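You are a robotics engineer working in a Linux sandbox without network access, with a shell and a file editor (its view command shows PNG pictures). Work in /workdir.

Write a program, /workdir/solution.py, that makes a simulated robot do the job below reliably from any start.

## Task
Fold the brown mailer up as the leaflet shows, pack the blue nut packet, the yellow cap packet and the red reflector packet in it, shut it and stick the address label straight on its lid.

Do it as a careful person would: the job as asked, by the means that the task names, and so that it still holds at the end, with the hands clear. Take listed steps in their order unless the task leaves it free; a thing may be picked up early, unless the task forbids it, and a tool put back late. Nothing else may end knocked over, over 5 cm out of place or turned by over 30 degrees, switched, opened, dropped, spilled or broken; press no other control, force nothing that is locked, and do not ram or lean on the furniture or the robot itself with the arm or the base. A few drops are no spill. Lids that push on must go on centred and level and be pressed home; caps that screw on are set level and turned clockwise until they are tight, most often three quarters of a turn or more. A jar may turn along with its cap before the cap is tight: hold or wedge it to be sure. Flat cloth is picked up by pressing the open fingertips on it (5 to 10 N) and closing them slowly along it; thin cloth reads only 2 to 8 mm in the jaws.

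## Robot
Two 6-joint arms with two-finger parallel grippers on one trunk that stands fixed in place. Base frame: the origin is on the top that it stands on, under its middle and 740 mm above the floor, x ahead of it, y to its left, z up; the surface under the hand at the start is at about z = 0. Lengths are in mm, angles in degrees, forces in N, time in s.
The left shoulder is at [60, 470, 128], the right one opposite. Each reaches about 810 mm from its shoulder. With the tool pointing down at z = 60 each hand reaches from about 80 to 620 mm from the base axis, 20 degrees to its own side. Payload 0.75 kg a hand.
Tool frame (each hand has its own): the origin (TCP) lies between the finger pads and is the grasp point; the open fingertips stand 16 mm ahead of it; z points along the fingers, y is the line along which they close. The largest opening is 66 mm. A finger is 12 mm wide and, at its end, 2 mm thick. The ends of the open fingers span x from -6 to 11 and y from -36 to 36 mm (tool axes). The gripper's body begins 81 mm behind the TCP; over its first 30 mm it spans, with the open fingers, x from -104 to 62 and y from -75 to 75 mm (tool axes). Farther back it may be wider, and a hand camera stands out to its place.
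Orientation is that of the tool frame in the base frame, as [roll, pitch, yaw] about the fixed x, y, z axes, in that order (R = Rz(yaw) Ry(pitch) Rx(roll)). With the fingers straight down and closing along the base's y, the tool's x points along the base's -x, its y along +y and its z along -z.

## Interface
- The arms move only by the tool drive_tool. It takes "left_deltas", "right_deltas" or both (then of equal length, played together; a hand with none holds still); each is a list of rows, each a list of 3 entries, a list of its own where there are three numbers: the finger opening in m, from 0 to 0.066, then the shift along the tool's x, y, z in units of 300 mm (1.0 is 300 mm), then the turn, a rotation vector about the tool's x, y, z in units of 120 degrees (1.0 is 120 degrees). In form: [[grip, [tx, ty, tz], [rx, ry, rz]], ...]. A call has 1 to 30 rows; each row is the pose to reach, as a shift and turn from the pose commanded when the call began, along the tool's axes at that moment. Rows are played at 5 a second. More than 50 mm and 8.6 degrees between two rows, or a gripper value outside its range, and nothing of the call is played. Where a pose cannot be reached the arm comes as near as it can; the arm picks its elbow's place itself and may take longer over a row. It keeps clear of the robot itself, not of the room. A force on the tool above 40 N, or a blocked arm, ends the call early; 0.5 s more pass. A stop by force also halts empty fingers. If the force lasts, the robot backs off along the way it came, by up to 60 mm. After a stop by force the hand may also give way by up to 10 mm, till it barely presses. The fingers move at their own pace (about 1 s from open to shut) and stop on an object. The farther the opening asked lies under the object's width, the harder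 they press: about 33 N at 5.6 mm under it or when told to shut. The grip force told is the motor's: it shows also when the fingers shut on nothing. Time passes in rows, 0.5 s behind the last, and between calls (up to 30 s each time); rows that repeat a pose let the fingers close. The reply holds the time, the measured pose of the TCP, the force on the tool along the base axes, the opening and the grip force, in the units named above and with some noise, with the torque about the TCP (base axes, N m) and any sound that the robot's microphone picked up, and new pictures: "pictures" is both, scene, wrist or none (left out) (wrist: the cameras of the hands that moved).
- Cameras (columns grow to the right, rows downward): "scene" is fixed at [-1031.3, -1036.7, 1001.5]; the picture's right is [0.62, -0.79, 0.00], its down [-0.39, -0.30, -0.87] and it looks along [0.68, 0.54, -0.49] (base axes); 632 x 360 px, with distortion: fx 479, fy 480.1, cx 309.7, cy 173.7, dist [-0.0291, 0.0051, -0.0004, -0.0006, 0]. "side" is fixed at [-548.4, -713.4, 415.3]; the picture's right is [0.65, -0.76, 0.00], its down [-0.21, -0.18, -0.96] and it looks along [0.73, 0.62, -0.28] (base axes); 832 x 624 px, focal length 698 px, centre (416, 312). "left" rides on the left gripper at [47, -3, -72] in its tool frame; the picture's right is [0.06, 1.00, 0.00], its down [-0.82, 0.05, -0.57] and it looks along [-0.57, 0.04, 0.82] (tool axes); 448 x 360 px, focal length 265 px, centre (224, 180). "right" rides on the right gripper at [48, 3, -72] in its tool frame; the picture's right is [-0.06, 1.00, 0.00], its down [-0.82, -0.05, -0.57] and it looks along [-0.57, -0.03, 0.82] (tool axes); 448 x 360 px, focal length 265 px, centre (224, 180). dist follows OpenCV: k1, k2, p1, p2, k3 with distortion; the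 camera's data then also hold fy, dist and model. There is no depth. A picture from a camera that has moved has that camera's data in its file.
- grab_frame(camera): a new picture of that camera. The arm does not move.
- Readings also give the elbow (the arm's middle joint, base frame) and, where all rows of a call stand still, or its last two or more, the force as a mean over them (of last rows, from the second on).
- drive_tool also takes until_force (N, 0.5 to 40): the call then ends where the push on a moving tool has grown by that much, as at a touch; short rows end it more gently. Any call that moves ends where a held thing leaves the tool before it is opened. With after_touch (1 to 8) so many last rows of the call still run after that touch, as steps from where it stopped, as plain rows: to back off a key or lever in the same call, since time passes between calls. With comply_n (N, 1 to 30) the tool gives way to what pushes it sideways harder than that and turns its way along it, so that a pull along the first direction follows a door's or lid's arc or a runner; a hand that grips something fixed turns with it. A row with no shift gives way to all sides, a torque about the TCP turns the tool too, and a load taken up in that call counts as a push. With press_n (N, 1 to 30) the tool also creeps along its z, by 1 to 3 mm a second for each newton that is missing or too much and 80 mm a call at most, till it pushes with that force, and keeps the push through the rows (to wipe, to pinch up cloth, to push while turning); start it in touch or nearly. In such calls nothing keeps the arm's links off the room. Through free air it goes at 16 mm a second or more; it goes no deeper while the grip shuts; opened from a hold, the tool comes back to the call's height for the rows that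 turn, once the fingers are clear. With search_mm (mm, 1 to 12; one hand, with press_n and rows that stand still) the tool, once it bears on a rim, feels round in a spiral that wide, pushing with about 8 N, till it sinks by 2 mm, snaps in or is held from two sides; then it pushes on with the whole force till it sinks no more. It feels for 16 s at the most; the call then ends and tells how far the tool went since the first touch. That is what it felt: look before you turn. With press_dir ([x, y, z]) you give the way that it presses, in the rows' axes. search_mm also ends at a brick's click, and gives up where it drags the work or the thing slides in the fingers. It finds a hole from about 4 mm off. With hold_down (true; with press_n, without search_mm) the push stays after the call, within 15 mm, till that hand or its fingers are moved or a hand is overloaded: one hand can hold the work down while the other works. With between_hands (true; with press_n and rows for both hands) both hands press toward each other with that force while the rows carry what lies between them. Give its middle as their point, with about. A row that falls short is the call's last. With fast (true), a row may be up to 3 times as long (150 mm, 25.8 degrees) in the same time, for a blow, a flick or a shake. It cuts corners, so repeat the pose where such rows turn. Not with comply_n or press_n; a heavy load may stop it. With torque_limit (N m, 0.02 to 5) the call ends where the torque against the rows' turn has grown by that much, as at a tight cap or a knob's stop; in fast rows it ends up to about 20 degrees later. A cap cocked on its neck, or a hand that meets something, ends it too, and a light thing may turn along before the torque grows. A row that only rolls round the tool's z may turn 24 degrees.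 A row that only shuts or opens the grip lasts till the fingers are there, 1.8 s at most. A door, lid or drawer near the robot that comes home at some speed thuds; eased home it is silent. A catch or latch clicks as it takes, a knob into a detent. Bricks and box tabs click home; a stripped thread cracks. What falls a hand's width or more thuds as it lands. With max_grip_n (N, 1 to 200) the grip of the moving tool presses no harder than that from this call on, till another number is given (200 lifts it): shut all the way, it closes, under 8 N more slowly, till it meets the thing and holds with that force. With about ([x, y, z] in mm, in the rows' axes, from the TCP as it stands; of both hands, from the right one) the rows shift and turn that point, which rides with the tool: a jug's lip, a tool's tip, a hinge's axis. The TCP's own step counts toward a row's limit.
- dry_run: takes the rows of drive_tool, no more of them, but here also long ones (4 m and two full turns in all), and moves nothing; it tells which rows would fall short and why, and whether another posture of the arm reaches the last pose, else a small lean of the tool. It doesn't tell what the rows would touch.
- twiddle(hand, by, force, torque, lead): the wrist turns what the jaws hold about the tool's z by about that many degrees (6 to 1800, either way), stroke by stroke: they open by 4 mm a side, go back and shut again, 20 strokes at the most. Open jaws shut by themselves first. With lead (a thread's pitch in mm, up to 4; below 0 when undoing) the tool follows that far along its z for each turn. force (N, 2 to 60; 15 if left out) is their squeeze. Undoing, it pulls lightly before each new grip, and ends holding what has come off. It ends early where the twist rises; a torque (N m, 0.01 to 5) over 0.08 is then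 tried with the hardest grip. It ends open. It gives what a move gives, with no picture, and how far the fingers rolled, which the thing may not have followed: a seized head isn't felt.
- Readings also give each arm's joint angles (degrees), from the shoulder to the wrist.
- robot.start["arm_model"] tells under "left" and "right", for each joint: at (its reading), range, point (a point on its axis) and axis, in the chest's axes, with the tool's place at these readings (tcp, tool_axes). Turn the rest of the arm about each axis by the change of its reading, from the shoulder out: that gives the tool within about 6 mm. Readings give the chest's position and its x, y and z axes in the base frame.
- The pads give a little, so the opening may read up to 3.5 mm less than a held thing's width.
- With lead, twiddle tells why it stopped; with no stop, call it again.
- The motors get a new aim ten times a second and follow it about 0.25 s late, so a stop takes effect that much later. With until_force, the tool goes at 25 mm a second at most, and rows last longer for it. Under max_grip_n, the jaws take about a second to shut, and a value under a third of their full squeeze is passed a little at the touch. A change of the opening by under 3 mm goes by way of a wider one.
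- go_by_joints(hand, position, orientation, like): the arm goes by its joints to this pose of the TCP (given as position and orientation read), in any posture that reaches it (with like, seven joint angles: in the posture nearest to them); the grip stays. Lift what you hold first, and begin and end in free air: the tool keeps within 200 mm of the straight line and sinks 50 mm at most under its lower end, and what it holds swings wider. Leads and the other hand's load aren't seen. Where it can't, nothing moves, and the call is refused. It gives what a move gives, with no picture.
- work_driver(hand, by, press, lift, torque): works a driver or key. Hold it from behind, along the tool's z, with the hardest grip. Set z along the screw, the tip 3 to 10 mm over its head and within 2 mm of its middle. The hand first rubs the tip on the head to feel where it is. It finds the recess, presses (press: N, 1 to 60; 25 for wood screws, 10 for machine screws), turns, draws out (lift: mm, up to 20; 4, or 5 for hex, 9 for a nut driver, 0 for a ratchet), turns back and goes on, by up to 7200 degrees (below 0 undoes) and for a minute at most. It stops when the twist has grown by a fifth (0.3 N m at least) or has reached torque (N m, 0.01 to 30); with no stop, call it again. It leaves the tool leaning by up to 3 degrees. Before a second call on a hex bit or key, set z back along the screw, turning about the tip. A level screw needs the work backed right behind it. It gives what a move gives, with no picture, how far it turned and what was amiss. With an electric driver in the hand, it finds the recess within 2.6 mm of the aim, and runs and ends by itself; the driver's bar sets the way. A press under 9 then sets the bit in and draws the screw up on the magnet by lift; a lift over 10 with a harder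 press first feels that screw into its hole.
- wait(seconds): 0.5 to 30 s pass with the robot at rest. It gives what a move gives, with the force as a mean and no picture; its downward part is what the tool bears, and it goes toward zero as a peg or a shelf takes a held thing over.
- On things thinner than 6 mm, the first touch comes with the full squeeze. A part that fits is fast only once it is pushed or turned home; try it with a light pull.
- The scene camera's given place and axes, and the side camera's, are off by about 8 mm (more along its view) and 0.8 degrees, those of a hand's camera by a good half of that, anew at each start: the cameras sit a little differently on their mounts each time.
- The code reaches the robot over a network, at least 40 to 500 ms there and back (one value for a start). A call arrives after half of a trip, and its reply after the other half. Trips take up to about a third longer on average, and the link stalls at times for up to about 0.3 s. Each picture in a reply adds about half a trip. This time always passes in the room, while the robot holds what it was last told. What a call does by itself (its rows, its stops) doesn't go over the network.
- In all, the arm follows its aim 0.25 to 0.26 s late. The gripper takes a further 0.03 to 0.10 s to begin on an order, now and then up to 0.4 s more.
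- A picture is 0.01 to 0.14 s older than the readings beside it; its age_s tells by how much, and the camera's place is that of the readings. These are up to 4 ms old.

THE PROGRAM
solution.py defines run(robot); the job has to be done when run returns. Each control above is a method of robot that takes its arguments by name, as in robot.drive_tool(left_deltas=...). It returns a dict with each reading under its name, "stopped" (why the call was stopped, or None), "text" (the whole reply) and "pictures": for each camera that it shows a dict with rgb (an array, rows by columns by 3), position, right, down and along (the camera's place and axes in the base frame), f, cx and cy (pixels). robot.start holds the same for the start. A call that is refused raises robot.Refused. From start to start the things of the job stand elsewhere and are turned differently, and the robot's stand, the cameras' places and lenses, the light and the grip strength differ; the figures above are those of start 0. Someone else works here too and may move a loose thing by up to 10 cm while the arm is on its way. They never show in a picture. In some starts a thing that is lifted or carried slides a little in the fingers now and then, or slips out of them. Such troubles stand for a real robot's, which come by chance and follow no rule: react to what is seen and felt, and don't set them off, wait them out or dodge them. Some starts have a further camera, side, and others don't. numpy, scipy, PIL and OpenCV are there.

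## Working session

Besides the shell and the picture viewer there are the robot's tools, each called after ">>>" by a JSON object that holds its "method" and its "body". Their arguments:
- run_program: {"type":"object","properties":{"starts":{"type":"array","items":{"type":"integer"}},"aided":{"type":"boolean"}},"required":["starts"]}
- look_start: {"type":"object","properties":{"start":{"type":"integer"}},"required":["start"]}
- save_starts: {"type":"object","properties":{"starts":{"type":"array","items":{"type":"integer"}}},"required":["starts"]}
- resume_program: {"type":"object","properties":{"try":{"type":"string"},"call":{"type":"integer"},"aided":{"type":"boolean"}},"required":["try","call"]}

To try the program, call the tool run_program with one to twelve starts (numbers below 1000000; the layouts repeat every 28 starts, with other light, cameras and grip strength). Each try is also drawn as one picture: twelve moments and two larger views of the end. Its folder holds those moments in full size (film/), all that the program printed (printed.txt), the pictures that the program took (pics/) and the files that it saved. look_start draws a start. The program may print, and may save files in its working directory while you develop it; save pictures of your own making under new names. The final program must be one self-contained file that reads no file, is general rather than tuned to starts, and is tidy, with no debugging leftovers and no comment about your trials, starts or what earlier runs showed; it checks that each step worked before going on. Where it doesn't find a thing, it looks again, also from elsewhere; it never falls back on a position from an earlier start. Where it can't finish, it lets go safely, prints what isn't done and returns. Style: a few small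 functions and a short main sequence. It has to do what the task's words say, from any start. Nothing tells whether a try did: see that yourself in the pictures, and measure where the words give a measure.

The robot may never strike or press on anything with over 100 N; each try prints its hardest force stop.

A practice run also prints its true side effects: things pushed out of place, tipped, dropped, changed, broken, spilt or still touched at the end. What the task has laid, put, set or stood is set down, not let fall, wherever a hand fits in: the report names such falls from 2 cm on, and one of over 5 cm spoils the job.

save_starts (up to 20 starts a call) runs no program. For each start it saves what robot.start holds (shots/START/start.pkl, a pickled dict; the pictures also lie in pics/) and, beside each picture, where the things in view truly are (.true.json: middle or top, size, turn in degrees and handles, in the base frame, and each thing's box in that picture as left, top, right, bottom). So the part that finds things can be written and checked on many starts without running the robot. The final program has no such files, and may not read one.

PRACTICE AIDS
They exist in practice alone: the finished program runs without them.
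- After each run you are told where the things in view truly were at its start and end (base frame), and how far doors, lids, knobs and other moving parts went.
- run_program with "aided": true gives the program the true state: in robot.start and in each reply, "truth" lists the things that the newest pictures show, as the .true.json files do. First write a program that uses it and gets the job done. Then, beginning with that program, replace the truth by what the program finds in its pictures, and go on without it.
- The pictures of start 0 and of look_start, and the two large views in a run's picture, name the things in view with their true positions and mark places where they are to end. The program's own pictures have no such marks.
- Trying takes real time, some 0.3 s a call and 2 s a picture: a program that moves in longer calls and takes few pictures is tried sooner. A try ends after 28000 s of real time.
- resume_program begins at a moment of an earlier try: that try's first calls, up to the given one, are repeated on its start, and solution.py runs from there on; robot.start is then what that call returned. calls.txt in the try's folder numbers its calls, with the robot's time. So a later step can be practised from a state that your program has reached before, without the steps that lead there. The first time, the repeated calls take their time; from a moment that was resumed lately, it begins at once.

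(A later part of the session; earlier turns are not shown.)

```bash
cd /workdir/dev; cat geo.py box.py arm.py hands.py
```

```text
import copy
import re
from typing import NamedTuple

import cv2
import numpy as np
from scipy.optimize import least_squares
from scipy.spatial.transform import Rotation

# ---------------------------------------------------------------- geometry (mm, degrees)

AXES = {'x': (1., 0., 0.), 'y': (0., 1., 0.), 'z': (0., 0., 1.)}


def unit(v):
    v = np.asarray(v, float)
    return v / np.linalg.norm(v)


def turn(axis, degrees, about=(0, 0, 0)):
    """The 4x4 transform that turns about an axis through a point."""
    T = np.eye(4)
    T[:3, :3] = cv2.Rodrigues(unit(AXES[axis] if isinstance(axis, str) else axis) * np.radians(degrees))[0]
    T[:3, 3] = about - T[:3, :3] @ about
    return T


def shift(x, y, z):
    T = np.eye(4)
    T[:3, 3] = x, y, z
    return T


def twist(v):
    """The transform of three shifts and a rotation vector."""
    T = shift(*v[:3])
    T[:3, :3] = cv2.Rodrigues(np.radians(v[3:6]))[0]
    return T


def untwist(T):
    return np.r_[T[:3, 3], np.degrees(Rotation.from_matrix(T[:3, :3]).as_rotvec())]


def inv(T):
    return np.linalg.inv(T)


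def apply(T, points):
    return np.asarray(points, float) @ T[:3, :3].T + T[:3, 3]


def planar(x, y, yaw):
    return shift(x, y, 0) @ turn('z', yaw)


def apart(A, B):
    return np.linalg.norm(A[:3, 3] - B[:3, 3])


def blend(A, B, share):
    T = A @ twist(np.r_[0, 0, 0, untwist(inv(A) @ B)[3:] * share])
    T[:3, 3] = A[:3, 3] + (B[:3, 3] - A[:3, 3]) * share
    return T


# ---------------------------------------------------------------- the arms

SHOULDER = {'left': (60, 470, 127.9), 'right': (60, -470, 127.9)}
UPPER_ARM, ELBOW_OFFSET, FOREARM, HAND = 300., 59.55, 300., 199.75
JOINT_LOW = np.array([-175, -104, 2, -175, -105, -175])
JOINT_HIGH = np.array([175, 70, 178, 175, 126, 175])


def links(side, q):
    """The frames of the six joints and, last, of the tool."""
    steps = (shift(*SHOULDER[side]) @ turn('z', q[0]), turn('y', q[1]),
             shift(ELBOW_OFFSET, 0, UPPER_ARM) @ turn('y', q[2]), turn('z', q[3]),
             shift(0, 0, FOREARM) @ turn('y', q[4]), turn('z', q[5]), shift(0, 0, HAND))
    frames = [steps[0]]
    for step in steps[1:]:
        frames.append(frames[-1] @ step)
    return frames


def forward(side, q):
    return links(side, q)[-1]


def joints_for(side, T, near=None):
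    """The joint angles that put the tool at T, or None where it is out of reach."""
    w = T[:3, 3] - HAND * T[:3, 2] - SHOULDER[side]
    upper, dist = np.hypot(UPPER_ARM, ELBOW_OFFSET), np.linalg.norm(w)
    cos = (dist ** 2 - upper ** 2 - FOREARM ** 2) / (2 * upper * FOREARM)
    if abs(cos) >= 1:
        return None
    bend, slant = np.arccos(cos), np.arctan2(ELBOW_OFFSET, UPPER_ARM)
    lean = np.arctan2(np.hypot(w[0], w[1]), w[2]) - np.arctan2(FOREARM * np.sin(bend), upper + FOREARM * cos)
    q = np.degrees([np.arctan2(w[1], w[0]), lean - slant, bend + slant])
    M = (turn('z', q[0]) @ turn('y', q[1] + q[2]))[:3, :3].T @ T[:3, :3]
    a, b, c = np.degrees([np.arctan2(M[1, 2], M[0, 2]), np.arccos(np.clip(M[2, 2], -1, 1)),
                          np.arctan2(M[2, 1], -M[2, 0])])
    options = [np.r_[q, a, b, c], np.r_[q, a % 360 - 180, -b, c % 360 - 180]]
    q = options[0] if near is None else min(options, key=lambda o: np.abs(o - near).sum())
    return q if np.all(q > JOINT_LOW) and np.all(q < JOINT_HIGH) else None


def read_joints(reply, side):
    q = np.delete(reply[side + '_joint angles'], 2)
    return q * (-1, 1, 1, -1, 1, -1) if side == 'left' else q


def read_pose(reply, side):
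    T = shift(*reply[side + '_position'])
    T[:3, :3] = Rotation.from_euler('xyz', reply[side + '_orientation'], degrees=True).as_matrix()
    return T


def camera_pose(picture):
    T = shift(*picture['position'])
    T[:3, :3] = Rotation.from_matrix(np.array([picture['right'], picture['down'], picture['along']]).T).as_matrix()
    return T

# ---------------------------------------------------------------- the mailer
# Its frame lies on the table under the middle of the base; x runs to the lid, y to the left.

CARD = 3.


def mirrored(half):
    return half + [(x, -y) for x, y in reversed(half)]


def build_panels():
    """name: (parent, a point of its crease, the crease's axis, outline on the flat blank)."""
    ear = [(58.5, 94.7), (58.5, 143), (62, 147), (97, 147), (110.5, 123), (112.5, 94.7)]
    notch = [(-115.5, 10), (-111, 9), (-107, 5.5), (-105.5, 0.1)]
    panels = {
        'base': (None, None, None, mirrored([(-56.5, 98), (56.5, 98)])),
        'front': ('base', (-56.5, 0), (0, 1, 0), mirrored(notch[::-1] + [(-115.5, 94.7), (-56.5, 94.7)])),
        'back': ('base', (56.5, 0), (0, -1, 0), mirrored([(56.5, 94.7), (115.5, 94.7)])),
        'lid': ('back', (115.5, 0), (0, -1, 0), mirrored([(115.5, 87), (225, 87)])),
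        'tuck': ('lid', (225, 0), (0, -1, 0), mirrored([(225, 83), (257, 83), (267, 80.3), (274.3, 73), (277, 63)]))}
    for s, sign in (('left', 1), ('right', -1)):
        for name, parent, crease, outline in (
                ('front_ear', 'front', 94.7, [(-x, y) for x, y in ear[::-1]]),
                ('back_ear', 'back', 94.7, ear),
                ('wing', 'lid', 87, [(116.5, 87), (120, 103), (130, 116), (145, 128), (165, 137), (200, 137), (218, 87)]),
                ('outer', 'base', 98, [(-56.5, 98), (-56.5, 157), (56.5, 157), (56.5, 98)]),
                ('top', s + '_outer', 157, [(-53, 157), (-53, 163.7), (53, 163.7), (53, 157)]),
                ('inner', s + '_top', 163.7, [(-53, 163.7), (-49.5, 221), (49.5, 221), (53, 163.7)])):
            panels[s + '_' + name] = (parent, (0, sign * crease), (sign, 0, 0), [(x, sign * y) for x, y in outline[::sign]])
    return panels


PANELS = build_panels()


def panel_frames(angles):
    """For each panel, the transform from the flat blank to its folded place."""
    frames = {'base': np.eye(4)}
    for name, (parent, point, axis, _) in PANELS.items():
        if parent:
            frames[name] = frames[parent] @ turn(axis, angles.get(name, 0), np.r_[point, CARD / 2])
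    return frames



class Box:
    """Where the mailer is thought to lie (x, y, turn), its creases' angles, and how unsure those are."""

    def __init__(self):
        self.place, self.angles = np.zeros(3), {name: 0. for name in PANELS if name != 'base'}
        self.unsure, self.locked = {}, set()

    @property
    def pose(self):
        return planar(*self.place)

    def frame(self, panel, **angles):
        return self.pose @ panel_frames({**self.angles, **angles})[panel]

    def way(self, x, y, z):
        """A direction given in the mailer's axes."""
        return apply(turn('z', self.place[2]), (x, y, z))

    def expect(self, unsure, **angles):
        self.angles.update(angles)
        self.unsure.update(dict.fromkeys(angles, unsure))

# ---------------------------------------------------------------- moving the arms

SIDES = ('left', 'right')
DOWN = np.diag([-1., 1., -1., 1.])
TIP = np.array([3.4, 0, 16.3])          # the middle of the shut fingertips, in the tool frame
OPEN = 66.
JOINT_AXES = (2, 1, 1, 2, 1, 2)
STIFFNESS = np.array([200., 340, 320, 60, 120, 40])     # N m a radian


class Trouble(Exception):
    """A step has not worked."""


class Stopped(Trouble):
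    """The robot has ended a move early."""


def droop_and_drag(side, q):
    """How far each joint sags under the arm's weight, and how far friction lets it trail its command."""
    frames = links(side, q)
    out = frames[0][:3, 0]
    weights = ((7.8, frames[1], (20, 0, 200)), (3.1, frames[2], (0, 0, 100)), (4., frames[3], (0, 0, 250)),
               (10., frames[5], (-18, 0, 93)))
    shoulder, elbow = (sum(w * (apply(F, c) - frames[j][:3, 3]) @ out for w, F, c in weights[j - 1:]) / 1000
                       for j in (1, 2))
    return np.array([0, .09 * shoulder, .11 * elbow, 0, 0, 0]), np.array([.18, .1 + .063 * abs(shoulder), .47, .2, .26, .2])


class Aim(NamedTuple):
    """What a hand is to do: its true pose, its opening and the force (N, base axes) that its fingertips exert."""
    pose: np.ndarray
    grip: float
    push: np.ndarray


class Arm:
    """One arm. Its poses are where the tool truly is: the readings, corrected by its stand and its joints' offsets."""

    def __init__(self, side, reply):
        self.side, self.bearing = side, 0.
        self.stand, self.offsets, self.seat = np.zeros((3, 6))
        self.mount = inv(read_pose(reply, side)) @ camera_pose(reply['pictures'][side])
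        self.white = white_of(reply['pictures'][side])
        self.read(reply)
        self.command, self.way = read_pose(reply, side), np.zeros(6)
        self.aim = Aim(self.pose, min(self.gap, OPEN), np.zeros(3))

    def read(self, reply):
        q = read_joints(reply, self.side)
        fine = joints_for(self.side, read_pose(reply, self.side), q)
        self.q = fine if fine is not None and np.abs(fine - q).max() < .5 else q
        self.gap, self.force = reply[self.side + '_finger_gap'], np.array(reply[self.side + '_contact_force'])

    @property
    def footing(self):
        """The transform from where the arm should stand to where it does."""
        return shift(*SHOULDER[self.side]) @ twist(self.stand) @ inv(shift(*SHOULDER[self.side]))

    def true(self, q):
        return self.footing @ forward(self.side, q + self.offsets)

    @property
    def pose(self):
        return self.true(self.q)

    @property
    def camera(self):
        """The hand's camera in the tool frame."""
        return self.mount @ twist(self.seat)

    @property
    def goal(self):
        return self.aim.pose

    def joints(self, aim, near):
        """The joint readings that reach a pose, with what the joints yield under the push added."""
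        q = joints_for(self.side, inv(self.footing) @ aim.pose, near)
        if q is None:
            raise Trouble(f'the {self.side} hand cannot reach {aim.pose[:3, 3].round()}')
        tip = apply(aim.pose, TIP + (0, self.bearing, 0))
        torques = [np.cross(tip - F[:3, 3], aim.push) @ F[:3, k] for F, k in zip(links(self.side, q), JOINT_AXES)]
        return q - self.offsets + np.degrees(np.array(torques) / 1000 / STIFFNESS)

    def commands(self, aims):
        """For each aim, the command that brings the soft arm there, and the way its joints last moved."""
        q, way, out = self.joints(self.aim, self.q), self.way, []
        for aim in aims:
            last, q = q, self.joints(aim, q)
            way = np.clip(way + (q - last) / .2, -1, 1)
            droop, drag = droop_and_drag(self.side, q)
            out.append((forward(self.side, q - droop + drag * way), way))
        return out

    def learn(self, share):
        """In free air: take what is left between aim and reading into the idea of the command."""
        droop, drag = droop_and_drag(self.side, self.q)
        self.command = blend(self.command, forward(self.side, self.q - droop + drag * self.way), share)

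    def halt(self, reply, aims):
        """After a stop, the command is the measured pose."""
        row = re.search(r'row (\d+)', reply['stopped'])
        grip = aims[min(int(row.group(1)), len(aims)) - 1 if row else -1].grip
        self.command, self.way, self.aim = read_pose(reply, self.side), np.zeros(6), Aim(self.pose, grip, np.zeros(3))

    def track(self, path, grip=None, push=None, mm=30, degrees=6):
        """Rows along a path of poses; a pose may come as (pose, push) or (pose, push, grip)."""
        start, rows = self.aim._replace(grip=self.aim.grip if grip is None else grip), []
        for point in path:
            T, force, gap = (*point, None)[:3] if isinstance(point, tuple) else (point, push, None)
            end = Aim(T, start.grip if gap is None else gap, start.push if force is None else np.array(force, float))
            way = untwist(inv(start.pose) @ T)
            n = int(np.ceil(max(1, np.linalg.norm(way[:3]) / mm, np.linalg.norm(way[3:]) / degrees,
                                np.linalg.norm(end.push - start.push) / 4)))
            rows += [Aim(blend(start.pose, T, i / n), end.grip, start.push + (end.push - start.push) * i / n)
                     for i in range(1, n + 1)]
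            start = end
        return rows


class Rig:
    """Both arms, and the calls that move them."""

    def __init__(self, robot):
        self.robot, self.clicks = robot, 0
        self.arms = self.left, self.right = [Arm(side, robot.start) for side in SIDES]

    def other(self, arm):
        return self.arms[arm is self.left]

    def take(self, reply):
        self.clicks += str(reply.get('heard')).count('click')
        for arm in self.arms:
            arm.read(reply)
        return reply

    def views(self, *arms):
        """New pictures from these arms' cameras."""
        pictures = self.play({arm: [arm.aim] for arm in arms}, 'wrist')['pictures']
        return [View(pictures[arm.side], arm) for arm in arms]

    def scene(self):
        return View(self.robot.grab_frame(camera='scene')['pictures']['scene'])

    def play(self, tracks, pictures='none', **options):
        """Plays {arm: aims}, a row for each aim."""
        count = max(map(len, tracks.values()))
        for first in range(0, count, 30):
            rows, plans = {}, {}
            for arm, track in tracks.items():
                aims = (track + track[-1:] * count)[first:min(first + 30, count)]
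                plans[arm] = aims, arm.commands(aims)
                moves = [untwist(inv(arm.command) @ C) for C, _ in plans[arm][1]]
                rows[arm.side + '_deltas'] = [[aim.grip / 1000, (m[:3] / 300).tolist(), (m[3:] / 120).tolist()]
                                              for aim, m in zip(aims, moves)]
            reply = self.take(self.robot.drive_tool(pictures=pictures, **rows, **options))
            for arm, (aims, commands) in plans.items():
                if reply['stopped']:
                    arm.halt(reply, aims)
                else:
                    arm.aim, (arm.command, arm.way) = aims[-1], commands[-1]
            if reply['stopped']:
                raise Stopped(reply['stopped'])
        return reply

    def move(self, paths, grip=None, push=None, mm=30, degrees=6, free=False, **options):
        """Moves {arm: path}; the hands start together. With free, they end in free air."""
        self.play({arm: arm.track(path, grip, push, mm, degrees) for arm, path in paths.items()}, **options)
        for arm in paths if free else ():
            if apart(arm.pose, arm.goal) > 14:
                arm.learn(1)
                self.play({arm: [arm.aim._replace(pose=blend(arm.pose, arm.goal, i / 5)) for i in (1, 2, 3, 4, 5, 5)]}, fast=True)
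                if apart(arm.pose, arm.goal) > 18:
                    arm.learn(1)
                    goal, arm.aim = arm.goal, arm.aim._replace(pose=arm.pose)
                    raise Trouble(f'the {arm.side} hand falls short of {goal[:3, 3].round()}')
            arm.learn(.5)

    def go(self, arm, *path, **options):
        self.move({arm: path or [arm.goal]}, **options)

    def grip(self, arm, gap, rows=5, **options):
        self.go(arm, *[arm.goal] * rows, grip=gap, **options)


# ---------------------------------------------------------------- ways to use a hand

UP = np.array([0, 0, 1.])
CLEAR = 260.            # above the open lid
SIGN = {'left': 1, 'right': -1}


def hand(point, heading, tilt, finger=0., roll=0):
    """Tool pose: the tip of a finger (y offset) at point; the fingers lean toward heading and close along it."""
    return shift(*point) @ turn('z', heading - 90) @ turn('x', tilt) @ turn('z', roll) @ DOWN @ shift(*-(TIP + (0, finger, 0)))


def aimed(tip, axis, bracket, finger=0.):
    """Tool pose: a fingertip at tip, the wrist in the direction axis from it, the camera on the side opposite bracket."""
    z = -unit(axis)
    y = unit(np.cross(bracket, z))
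    T = shift(*tip)
    T[:3, :3] = np.c_[np.cross(y, z), y, z]
    return T @ shift(*-(TIP + (0, finger, 0)))


def looking(arm, eye, target, heading):
    """Tool pose: the camera at eye, with target above the fingers in its picture; they lie toward heading."""
    z = unit(np.subtract(target, eye))
    x = unit(np.cross(turn('z', heading)[:3, 0], z))
    T = shift(*eye)
    T[:3, :3] = np.c_[x, np.cross(z, x), z]
    return T @ turn('x', -10) @ inv(arm.camera)


def back(T, mm):
    return T @ shift(0, 0, -mm)


def above(T, z):
    return shift(0, 0, z - T[2, 3]) @ T


def steps(a, b, step):
    return np.linspace(a, b, int(np.ceil(abs(b - a) / step)) + 1)


def swing(arm, A, B):
    """The poses from A to B with all joints turning evenly."""
    a, b = joints_for(arm.side, A, arm.q), joints_for(arm.side, B)
    if a is None or b is None:
        raise Trouble(f'the {arm.side} hand cannot reach {B[:3, 3].round()}')
    return [forward(arm.side, q) for q in np.linspace(a, b, int(np.abs(b - a).max() / 12) + 2)[1:]]


def aloft(arm, T, z):
    """T raised toward the height z as far as the wrist bends, and drawn in as far as the arm's reach demands."""
    for height in np.arange(z, T[2, 3], -15):
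        x, y, rise = apply(above(T, height), (0, 0, -HAND)) - SHOULDER[arm.side]
        keep = min(1., np.sqrt(max(590 ** 2 - rise ** 2, 0)) / np.hypot(x, y))
        raised = shift(x * (keep - 1), y * (keep - 1), 0) @ above(T, height)
        q = joints_for(arm.side, raised, arm.q)
        if q is not None and q[4] < JOINT_HIGH[4] - 5:
            return raised
    return T


def travel(rig, arm, *path, over=120., grip=None, gently=False):
    """Up to the height over, across, and down to the path's first pose."""
    A, B = (aloft(arm, T, over) for T in (arm.goal, path[0]))
    rig.go(arm, A, A, *swing(arm, A, B), B, *path, path[-1], free=True, grip=grip,
           **({} if gently else {'mm': 48, 'degrees': 15, 'fast': True}))


def bear(rig, arm, newtons, tries=3):
    """Trims the downward push till the hand feels that force."""
    for _ in range(tries):
        if abs(newtons - arm.force[2]) < 3:
            return
        rig.go(arm, push=np.r_[arm.aim.push[:2], max(arm.aim.push[2] - (newtons - arm.force[2]) * .8, -newtons - 15)])


def press(rig, arm, T, newtons, over=120.):
    """Sets the shut fingertips down at T."""
    travel(rig, arm, shift(0, 0, 25) @ T, over=over, grip=0)
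    rig.go(arm, shift(0, 0, 7) @ T, mm=10, free=True)
    rig.go(arm, T, (T, -.7 * newtons * UP), mm=4)
    bear(rig, arm, newtons)


def let_up(rig, *arms, mm=40):
    rig.move({arm: [(arm.goal, 0 * UP), shift(0, 0, 5) @ arm.goal, shift(0, 0, mm) @ arm.goal] for arm in arms})


def release(rig, arm, mm=50, gap=30):
    rig.go(arm, (arm.goal, 0 * UP), *[(arm.goal, None, gap)] * 3, back(arm.goal, mm), max_grip_n=200)


# ---------------------------------------------------------------- keeping an eye on the mailer

def look(rig, box, *arms):
    """Updates the mailer's place and angles from these arms' cameras. Tells whether the pictures bear it out."""
    return recognise(box, rig.views(*arms or rig.arms))


def watch(rig, box, arm, place=None, shifted=(0, 0, 0)):
    """Takes a free hand out of the way, to where its camera sees the mailer (at a place where it is going to be)."""
    s, target = SIGN[arm.side], apply(planar(*(box.place if place is None else place)), (25, 0, 55))
    eye = np.array([200 if s < 0 else 235, np.clip(target[1] + 245 * s, -230, 400), 335]) + shifted
    T = looking(arm, eye, target, np.degrees(np.arctan2(*(target - eye)[1::-1])))
    if apart(T, arm.goal) > 25 or arm.aim.grip < OPEN:
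        travel(rig, arm, T, over=CLEAR if box.angles['back'] > 20 else 150)
        rig.grip(arm, OPEN, 4 if arm.gap < OPEN - 5 else 1)


def inspect(rig, box, *arms):
    """Looks at the mailer with these free hands, from elsewhere too if need be."""
    for shifted in ((0, 0, 0), (60, 0, 15), (-35, 0, 30)):
        for arm in arms or rig.arms:
            watch(rig, box, arm, shifted=shifted)
        if look(rig, box, *arms):
            return
    raise Trouble('the mailer is not where or as it should be')


def approach(rig, box, arm, pose, **options):
    """Goes to a pose in the mailer's frame, and again while the mailer turns out to lie elsewhere."""
    for _ in range(4):
        travel(rig, arm, box.pose @ pose, **options)
        if not look(rig, box):
            inspect(rig, box)
        if apart(box.pose @ pose, arm.goal) < 10:
            return
    raise Trouble('the mailer does not stay in place')


def pinch(rig, box, arm, pose, gap, run=45, over=CLEAR, check=True, side=None):
    """Pinches card at a pose in the mailer's frame, coming along the fingers or from the side. Gives the pose back."""
    outside = back(pose, run) if side is None else shift(0, 0, 15) @ shift(*side) @ pose
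    if check:
        approach(rig, box, arm, outside, grip=gap, over=over)
    else:
        travel(rig, arm, box.pose @ outside, grip=gap, over=over)
    rig.go(arm, box.pose @ (back(pose, run - 8) if side is None else shift(*side) @ pose), box.pose @ pose, mm=12)
    rig.grip(arm, 0, 6 if gap > 50 else 5)
    if arm.gap < .7:
        raise Trouble('the fingers shut on nothing')
    return pose


def slide(rig, box, arm, held, place):
    """Slides the mailer by the wall that the hand holds, and holds it down. Gives the hand's pose in its frame."""
    other = rig.other(arm)
    watch(rig, box, other, place)
    rig.go(arm, (arm.goal, 0 * UP), planar(*place) @ held, mm=10, degrees=2)
    rig.go(arm, push=-10 * UP)
    box.place[:] = place
    inspect(rig, box, other)
    return inv(box.pose) @ arm.goal
```

```bash
cd /workdir/dev; cat fold.py
```

```text
# ---------------------------------------------------------------- folding

SURVEY = {'left': ((270, 100, 250, 60), (170, 340, 330, 90), (260, 380, 240, 15), (160, 350, 340, 165), (175, 160, 250, -165)),
          'right': ((310, -130, 240, 75), (180, -90, 330, 165), (260, -20, 270, 110), (215, 50, 320, -45))}


def survey(rig, box):
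    """Finds the flat blank, and learns from it where the hands truly are."""
    box.place[:] = 150, 100, 0
    seen = search(box, [rig.scene()], 250, 180) > .7
    if not seen:
        box.place[:] = 150, 100, 0
    for arm in rig.arms:
        watch(rig, box, arm)
    if not seen and search(box, rig.views(rig.left), 250, 180) < .7:
        raise Trouble('the flat mailer is not to be seen')
    views = []
    for arm in rig.arms:
        for *eye, heading in SURVEY[arm.side]:
            travel(rig, arm, looking(arm, eye, apply(box.pose, (60, 0, 0)), heading), grip=OPEN, over=0)
            views += rig.views(arm)
        watch(rig, box, arm)
        rig.grip(arm, 12)
        views += rig.views(arm)
        rig.grip(arm, OPEN)
    calibrate(rig.arms, box, views)
    for arm in rig.arms:
        arm.aim = arm.aim._replace(pose=arm.pose)
    if support(box, views)[1] < .8:
        raise Trouble('the pictures of the flat mailer do not agree')


def lever(rig, arm, crease, length, s, top):
    """One finger presses beside a flat flap's crease, the other takes its edge, and the hand rolls."""
    def span(tilt, gap, z=2.5):
        return crease @ hand((-3.5, 0, z), 180, tilt, finger=s * gap / 2, roll=90 - 90 * s)
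    gap, tilt = length + 3, 2.8
    rig.go(arm, span(tilt, length + 7, 14), span(tilt, length + 7, 8), mm=12, free=True)
    arm.bearing = 20 * s
    rig.go(arm, span(tilt, length + 7), (span(tilt, length + 7), -16 * UP), mm=3)
    bear(rig, arm, 22)
    try:
        rig.go(arm, *[span(tilt, gap)] * 6, grip=length - 14, max_grip_n=8)
        bear(rig, arm, 22)
        for goal in (-10, -22, -35, -top):
            if arm.gap < length - 4:
                break
            tilt = goal
            rig.go(arm, span(tilt, gap), degrees=2)
            bear(rig, arm, 22, 1)
        rig.go(arm, (span(tilt / 2, gap), -10 * UP), degrees=3)
    except Stopped:
        pass
    rig.go(arm, (span(tilt / 2, OPEN, 9), 0 * UP), *[span(tilt / 2, OPEN, 9)] * 2, span(tilt / 2, OPEN, 50), grip=OPEN, max_grip_n=200)
    arm.bearing = 0
    return tilt


def prise(rig, box, name, crease, length, s, top):
    """Breaks a flat flap's crease, so that its edge stands off the table."""
    for _ in range(5):
        if box.angles[name] > 11:
            return
        approach(rig, box, rig.left, crease @ hand((-3.5, 0, 22), 180, 2.8, finger=s * (length + 7) / 2, roll=90 - 90 * s),
                 grip=length + 7, over=40 if apart(rig.left.goal, box.pose @ crease) < 90 else 120)
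        tilt = lever(rig, rig.left, box.pose @ crease, length, s, top)
        box.expect(10, **{name: max(-tilt * .48, 0)})
        if not look(rig, box):
            inspect(rig, box)
    if box.angles[name] <= 11:
        raise Trouble(f'the {name} flap would not lift')


def in_plane(point, inward, s):
    """The tool in a flat panel's plane, its fingertips at point."""
    return hand((*point, CARD / 2), inward, 90, roll=90 - 90 * s)


def local(box, panel, **angles):
    return inv(box.pose) @ box.frame(panel, **angles)


def drag(rig, box, place):
    """Each hand presses its fingertips on the flat blank, and together they draw it to a place."""
    def hold(arm, at):
        point, heading, tilt = ((50, 60, CARD), 110, 0) if arm is rig.left else ((150, -85, CARD), 85, 30)
        return hand(apply(planar(*at), point), heading, tilt)

    def pull(arm, path):
        spots = [hold(arm, at) for at in path]
        return [(B, 7.5 * unit(B[:3, 3] - A[:3, 3]) - 13 * UP) for A, B in zip(spots, spots[1:])]
    for slack in (1, 1, 1.3, 1.6, 2):
        if np.all(np.abs(box.place - place) < np.array([10, 8, 3.5]) * slack):
            return
        for arm in rig.arms:
            press(rig, arm, hold(arm, box.place), 11)
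        path = np.linspace(box.place, place, int(np.max(np.abs(box.place - place) / (6, 6, 2))) + 3)
        box.place[:] = place
        rig.move({arm: pull(arm, path) for arm in rig.arms})
        let_up(rig, *rig.arms, mm=60)
        watch(rig, box, rig.right)
        if not look(rig, box):
            inspect(rig, box)
    raise Trouble('the blank would not slide')


def front_wall(rig, box):
    """Lifts the front wall where its ears pass the robot's post, and folds it far over: it springs back."""
    arm, grasp = rig.left, in_plane((-102, 45), 0, 1)

    def at(angle):
        return box.frame('front', front=angle) @ grasp
    if box.angles['front'] < 30:
        drag(rig, box, (88, 216, 2))
        prise(rig, box, 'front', planar(-56.5, 45, 180), 59, 1, 38)
    first = max(box.angles['front'], 36)
    pinch(rig, box, arm, local(box, 'front', front=first) @ grasp, 44, 30, 90, check=first > 36, side=(-28, 0, 3) if first < 50 else None)
    box.expect(15, front=55)
    rig.go(arm, *[at(a) for a in steps(first, 130, 5)], push=-3 * UP)
    rig.go(arm, (at(136), -9 * UP), (shift(*at(147)[:3, 3] - at(143)[:3, 3]) @ at(143), -22 * UP), degrees=3)
    bear(rig, arm, VAR[1])
    box.expect(8, front=83, left_front_ear=-6, right_front_ear=-6)
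    rig.go(arm, (at(135), -4 * UP), *[at(a) for a in steps(130, 86, 6)])
    box.place[:] = 47, 211, 5
    rig.go(arm, at(86), mm=8, degrees=2)
    release(rig, arm, 40, 25)


def back_wall(rig, box):
    """Draws the tuck flap over the base, which folds the back wall, while the other hand holds the blank down."""
    arm, grasp = rig.left, in_plane((252, -10), 180, -1)

    def at(back, lid, tuck):
        return box.frame('tuck', back=back, lid=lid, tuck=tuck) @ grasp
    if box.angles['back'] < 10:
        prise(rig, box, 'tuck', planar(225, 0, 0), 52, -1, 45)
    press(rig, rig.right, box.pose @ hand((25, -172, CARD), 120, 33), 25)
    first = box.angles['back']
    lift = [at(a, np.interp(a, (0, 30), (0, 12)), np.interp(a, (0, 40, 110, 140), (56, 30, 10, 5))) for a in steps(first, 144, 4)]
    pinch(rig, box, arm, inv(box.pose) @ lift[0], 52, 30, 90 + 2 * first, check=False, side=None if first > 10 else (20, 0, 5))
    box.expect(8, back=74, tuck=20, left_back_ear=-4, right_back_ear=-4)
    box.angles['lid'] = 3
    rig.go(arm, *lift, *[lift[-1]] * 2, mm=15)
    rig.go(arm, *[at(a, np.interp(a, (78, 144), (2, 12)), np.interp(a, (78, 144), (20, 5))) for a in steps(144, 78, 5)])
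    release(rig, arm, 35, 25)
    let_up(rig, rig.right, mm=120)


def grab_front(rig, box, check=True):
    pose = local(box, 'front') @ in_plane((-89, 72), -20, 1)
    return pinch(rig, box, rig.left, pose, 36, check=check)


def grab_back(rig, box, check=True):
    """Pinches the back wall's end of the lid, from the left."""
    box.angles['back'] = max(box.angles['back'], 70)
    return pinch(rig, box, rig.left, local(box, 'back') @ aimed((103, 76, CARD / 2), (.42, 1, 0), (1, 0, 0)), 56, 80, check=check)


def grab_side(rig, box, arm, x=-15, lean=0., check=True):
    """Pinches the finished side wall on the hand's own side."""
    pose = aimed((x, SIGN[arm.side] * 94.6, 32 + 25 * lean), (-lean, 0, 1), (-1, 0, 0))
    return pinch(rig, box, arm, pose, 34, 50, 130, check)


# For each small flap the strokes that fold it: (its angle, the hand's lean outward, its lean inward, its roll).
STROKES = {
    'right_back_ear': [[(0, .9, -.1, -14), (30, .9, 0, -14), (60, .9, .28, -14), (90, .75, .55, -14), (166, .5, .8, -14)]],
    'right_front_ear': [[(0, .35, 0, -20), (60, .5, .17, 0), (164, .5, .42, 0)]],
    'left_back_ear': [[(0, 1, -.35, 20), (75, 1.1, .35, -25)], [(22, .25, .9, 100), (168, .3, .9, 100)]],
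    'left_front_ear': [[(0, .3, 0, -50), (80, .4, -.12, -70), (120, .4, -.05, -80), (160, .3, .2, -90)]],
    'left_wing': [[(48, .6, .2, 0), (85, .55, .5, 0), (170, .6, 1.25, 65)]],
    'right_wing': [[(48, .6, .2, 10), (85, .6, .5, 20), (170, .8, 1.25, 75)]]}


def sprung(angle):
    """Where a flap comes to rest that was folded to this angle."""
    return max(.545 * (angle - 8), 0)


def stroke_pose(box, flap, stroke, angle, off=3.):
    parent, crease, _, _ = PANELS[flap]
    W, (along, r) = box.frame(parent), {'front': (-78.5, 40), 'back': (78.5, 40), 'lid': (162, 37)}[parent]
    out, up, inward = W[:3, 1] * np.sign(crease[1]), W[:3, 0] * np.sign(along), W[:3, 2]
    angles, *columns = np.array(stroke).T
    lean_out, lean_in, roll = (np.interp(angle, angles, c) for c in columns)
    a, roll = np.radians([angle, roll])
    tip = (apply(W, (along, crease[1], CARD / 2)) + out * (r * np.cos(a) + off * np.sin(a))
           + inward * (r * np.sin(a) - off * np.cos(a)))
    return aimed(tip, up + out * lean_out + inward * lean_in, inward * np.sin(roll) - out * np.cos(roll))


def fold_flap(rig, box, arm, flap):
    """Pushes an ear or a wing round with the fingertips, so far that it springs back to square."""
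    for stroke in STROKES[flap][-1 if box.angles[flap] > 30 else 0:]:
        def at(angle, off=3.):
            return stroke_pose(box, flap, stroke, angle, off)
        first, top = stroke[0][0], stroke[-1][0]
        outside = back(at(first, 24), 50) if first else shift(*box.way(0, SIGN[arm.side] * 25, 40)) @ at(0, 28)
        travel(rig, arm, outside, grip=0, over=85)
        rig.go(arm, at(first, 24 - first / 2), free=True)
        box.expect(12, **{flap: sprung(top)})
        rig.go(arm, *[at(a) for a in steps(first, top, 6)], mm=8)
        rig.go(arm, *[at(a) for a in steps(top, sprung(top) - 18, 10)], back(at(sprung(top) - 18, 8), 50), mm=12)


def ears(rig, box, arm):
    holder = rig.other(arm)
    if arm is rig.right:
        held = slide(rig, box, holder, grab_front(rig, box), (228, 194, 0))
    else:
        held = slide(rig, box, holder, grab_side(rig, box, holder), (224, 54, 0))
    for wall in ('back', 'front'):
        if box.angles[f'{arm.side}_{wall}_ear'] < 72:
            fold_flap(rig, box, arm, f'{arm.side}_{wall}_ear')
    if arm is rig.right:
        stand_up(rig, box, 'front', slide(rig, box, holder, held, (213, 173, 0)))
    release(rig, holder)


def side_hand(box, s, tip, tilt, finger, roll=0):
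    """The hand over a side wall, closing across it; finger: how far outward of its middle the fingertip at tip is."""
    return aimed(tip, UP + box.way(0, s, 0) * np.tan(np.radians(tilt)), (box.pose @ turn('z', roll))[:3, 0] * -1, finger * -s)


def rolling(box, s, angle, tilt=35., finger=33., roll=0):
    """The hand whose fingertip pushes the side flap, for the sum of the flap's three angles."""
    outer, over = min(angle, 90), max(angle - 90, 0)
    side, top = SIDES[s < 0], min(over / 2, 66)
    F = box.frame(side + '_inner', **{side + '_outer': outer, side + '_top': top, side + '_inner': over - top})
    return side_hand(box, s, apply(F, (-15, s * np.interp(angle, (90, 170, 270), (200, 207, 190)), -1)), tilt, finger, roll)


def raise_side(rig, box, arm, held):
    """The holder tips the mailer, so that a finger gets under the side flap and stands it up."""
    holder, s = rig.other(arm), SIGN[arm.side]
    edge, roll = (221, 0) if s < 0 else (-100, 25)

    def tipped(share):
        return box.pose @ turn('x', s * share * np.degrees(np.arcsin(68 / (221 + abs(edge)))), (0, edge, 0))

    def at(angle):
        return rolling(box, s, angle, roll=np.interp(angle, (35, 92), (roll, 0)))
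    aside, hook = shift(*box.way(0, 34, 0)), side_hand(box, s, apply(tipped(1), (-15, s * 199, -26)), 35, 33, roll)
    rig.go(holder, (holder.goal, 0 * UP), (aside if s < 0 else np.eye(4)) @ tipped(1) @ held, degrees=1.5, mm=6)
    travel(rig, arm, hook if s < 0 else aside @ hook, grip=OPEN, over=160)
    rig.move({holder: [tipped(1) @ held], arm: [hook]}, mm=8)
    shares = np.linspace(.1, 1, 10)
    rig.move({holder: [tipped(1 - t) @ held for t in shares], arm: [blend(hook, at(35), t) for t in shares]})
    rig.go(holder, push=-8 * UP)
    box.expect(15, **{arm.side + '_outer': 40})
    rig.go(arm, *[at(a) for a in steps(35, 92, 5)], mm=10)


def astride_side(box, s, tilt, gap):
    return side_hand(box, s, apply(box.pose, (-15, s * 99.5, 33)), tilt, gap / 2)


def roll_over(rig, box, arm):
    """Rolls the standing flap over the ears, changing fingers on the way, and squeezes it into a double wall."""
    s = SIGN[arm.side]
    box.expect(15, **{arm.side + '_outer': 58, arm.side + '_top': 55, arm.side + '_inner': 42})
    rig.go(arm, *[rolling(box, s, a, np.interp(a, (90, 150), (35, 40))) for a in steps(92, 150, 5)], mm=10)
    rig.go(arm, *[(rolling(box, s, 150, 40, g / 2), None, g) for g in steps(OPEN, 0, 9)])
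    rig.go(arm, rolling(box, s, 150, 18, 0), *[(rolling(box, s, 150, 18, -g / 2), None, g) for g in steps(0, OPEN, 9)])
    rig.go(arm, *[rolling(box, s, a, np.interp(a, (150, 215), (18, 0)), -33) for a in steps(150, 245, 5)], mm=10)
    rig.go(arm, *[(blend(arm.goal, astride_side(box, s, -6, 18), i / 6), None, OPEN - 8 * i) for i in range(1, 7)])
    rig.go(arm, *[astride_side(box, s, -6, 16)] * 4, grip=0, max_grip_n=14)


def work_in(rig, box, arm, clicks):
    """Leans the squeezed wall to lift its tabs over the base, then strokes it down. Tells whether they have clicked in."""
    s = SIGN[arm.side]
    for _ in range(2):
        for tilt in (3, 13, 4, -2):
            rig.go(arm, astride_side(box, s, tilt, arm.gap), degrees=3, max_grip_n=14)
        if arm.gap < 10.2:
            break
    for squeeze in (14, 10, 7, 5, 4):
        if rig.clicks >= clicks + 2 or arm.gap > 11:
            break
        rig.go(arm, *[(arm.goal, -1.2 * squeeze * UP)] * 2, max_grip_n=squeeze)
        rig.go(arm, (shift(0, 0, -4) @ arm.goal, -1.5 * squeeze * UP), mm=2)
    rig.go(arm, push=-4 * UP, max_grip_n=14)
    return rig.clicks >= clicks + 2


def press_home(rig, box, arm, clicks):
    """Lets go of the rolled wall and presses on its top."""
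    s, T, y = SIGN[arm.side], arm.goal, apply(inv(box.pose) @ arm.pose, TIP)[1]
    rig.go(arm, T, T, max_grip_n=7)
    rig.go(arm, *[(T, -10 * UP, 16)] * 3, (T, 0 * UP, 24), back(T, 50), max_grip_n=200)
    if rig.clicks < clicks + 2:
        T = side_hand(box, s, apply(box.pose, (-15, y - s * 1.5, 63)), 0, 0)
        rig.go(arm, *[shift(0, 0, 12) @ T] * 3, grip=0, free=True)
        rig.go(arm, T, (T, -22 * UP), T, mm=3)
        let_up(rig, arm)
    if rig.clicks >= clicks + 2:
        box.locked.add(arm.side)
        box.expect(3, front=91, back=85, **{arm.side + '_' + name: angle for name, angle in
                                             (('front_ear', 90), ('back_ear', 90), ('outer', 90), ('top', 83), ('inner', 97))})


def stand_up(rig, box, wall, held, angle=92):
    """The left hand turns the front or back wall that it holds upright."""
    _, crease, axis, _ = PANELS[wall]
    rig.go(rig.left, (box.pose @ turn(axis, angle - box.angles[wall], (*crease, CARD / 2)) @ held, -7 * UP), degrees=3)
    box.expect(5, **{wall: 84})


def right_wall(rig, box):
    """The roll only goes home over upright ears, so the left hand stands up whichever wall leans."""
    holder, arm, clicks = *rig.arms, rig.clicks
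    held = grab_back(rig, box)
    raise_side(rig, box, arm, held)
    stand_up(rig, box, 'back', held)
    roll_over(rig, box, arm)
    for wall, grab in (('front', grab_front), ('back', grab_back)):
        if work_in(rig, box, arm, clicks):
            break
        release(rig, holder, 80)
        stand_up(rig, box, wall, grab(rig, box, check=False))
    else:
        work_in(rig, box, arm, clicks)
    press_home(rig, box, arm, clicks)
    release(rig, holder, 80)


def left_wall(rig, box):
    arm, holder, clicks = *rig.arms, rig.clicks
    raise_side(rig, box, arm, slide(rig, box, holder, grab_side(rig, box, holder), (240, 62, 8)))
    roll_over(rig, box, arm)
    work_in(rig, box, arm, clicks)
    press_home(rig, box, arm, clicks)
    if 'left' in box.locked:
        rig.go(arm, shift(-30, 60, 0) @ arm.goal)
        slide(rig, box, holder, inv(box.pose) @ holder.goal, (228, 54, 0))
    release(rig, holder)


def wing(rig, box, arm):
    """Breaks a wing's crease in a pinch (a push would bend the lid instead), then pushes it round."""
    holder, s, flap = rig.other(arm), SIGN[arm.side], arm.side + '_wing'

    def at(angle):
        return local(box, flap, **{flap: angle}) @ aimed((187, s * 117, CARD / 2), (1, s * .55, 0), (0, -s, 0))
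    grab_side(rig, box, holder, *((-24, .4) if s > 0 else ()))
    rig.go(holder, push=-10 * UP)
    box.unsure['lid'] = 3
    inspect(rig, box, arm)
    if box.angles[flap] < 50:
        first = box.angles[flap]
        pinch(rig, box, arm, at(first), 30, 50, 230, check=False)
        box.expect(12, **{flap: sprung(110)})
        rig.go(arm, *[box.pose @ at(a) for a in (*steps(first, 110, 5), *steps(110, 61, 6))])
        release(rig, arm, 45, 20)
        rig.go(arm, shift(*box.way(0, s * 40, 0)) @ arm.goal)
    fold_flap(rig, box, arm, flap)
    rig.go(arm, shift(*box.way(-30, s * 40, 0)) @ arm.goal)
    release(rig, holder)
    rig.go(holder, shift(*box.way(-30, -s * 60, 0)) @ holder.goal)


def tuck(rig, box):
    """Bends the tuck flap, and by it the lid, so that the lid leans over the box."""
    arm, holder = rig.arms

    def at(lid, angle):
        return box.frame('tuck', lid=lid, tuck=angle) @ in_plane((250, 35), 210, -1)
    grab_side(rig, box, holder, -24, .4)
    rig.go(holder, push=-10 * UP)
    inspect(rig, box, arm)
    lid, first = box.angles['lid'], box.angles['tuck']
    pinch(rig, box, arm, inv(box.pose) @ at(lid, first), 44, 55, check=False)
    box.expect(10, tuck=54)
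    rig.go(arm, *[at(lid, a) for a in (*steps(first, 105, 5), *steps(105, 45, 6))])
    release(rig, holder)
    rig.go(holder, shift(*box.way(-30, -60, 0)) @ holder.goal)
    watch(rig, box, holder)
    box.expect(10, lid=26)
    rig.go(arm, *[(at(a, 45), -7 * UP) for a in steps(lid, 55, 2.5)])
    rig.go(arm, *[(at(a, 56), 0 * UP) for a in steps(50, 33, 4)])
    release(rig, arm, 95, 24)


def shut(rig, box):
    """With the right hand behind the box, one finger steers the tuck flap in, and the other presses the lid down."""
    arm, stop = rig.arms

    def astride(tip, finger, gap):
        return aimed(tip, box.way(-.27, 0, 1), box.way(0, -1, 0), finger * gap / 2)

    def closing(a):
        share = np.interp(a, (lid, level - 38), (0, 1))
        tip = apply(box.frame('tuck', lid=a, tuck=angle + (120 - angle) * share), (261, 0, 0))
        return astride(tip, -1, 44), box.way(6, 0, -2) * share
    lid, angle, level = box.angles['lid'], box.angles['tuck'], 180 - box.angles['back']
    behind = box.pose @ aimed((60, 0, 45), (.75, -.6, 1), (0, 1, 0))
    travel(rig, stop, shift(*box.way(20, -20, 50)) @ behind, grip=0, over=250)
    rig.go(stop, shift(*box.way(10, 0, 0)) @ behind, behind, mm=15)
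    travel(rig, arm, shift(0, 0, 30) @ closing(lid)[0], grip=44, over=230)
    rig.go(arm, closing(lid)[0], mm=10)
    box.expect(15, lid=45, tuck=50)
    path = [closing(a) for a in steps(lid, level - 38, 2)]
    rig.move({arm: path, stop: [(behind, box.way(-3, 0, 0) * t) for t in np.linspace(0, 1, len(path))]})
    rig.go(arm, *[closing(a) for a in steps(level - 38, level - 21, 2)])
    rear = apply(arm.goal, TIP + (0, 22, 0))
    rig.move({arm: [(astride(rear, 1, g), -2 * UP, g) for g in steps(44, OPEN, 4)], stop: [(behind, 0 * UP)]})
    spot = apply(inv(box.frame('lid', lid=level - 21)), rear) * (1, 1, 0)
    rig.go(arm, *[astride(apply(box.frame('lid', lid=a), spot), 1, OPEN) for a in steps(level - 21, level, 2)])
    rig.go(arm, push=-10 * UP)
    box.expect(15, lid=92, tuck=86, back=88)
    let_up(rig, arm, mm=90)
    rig.go(stop, shift(*box.way(20, -20, 120)) @ stop.goal)
```

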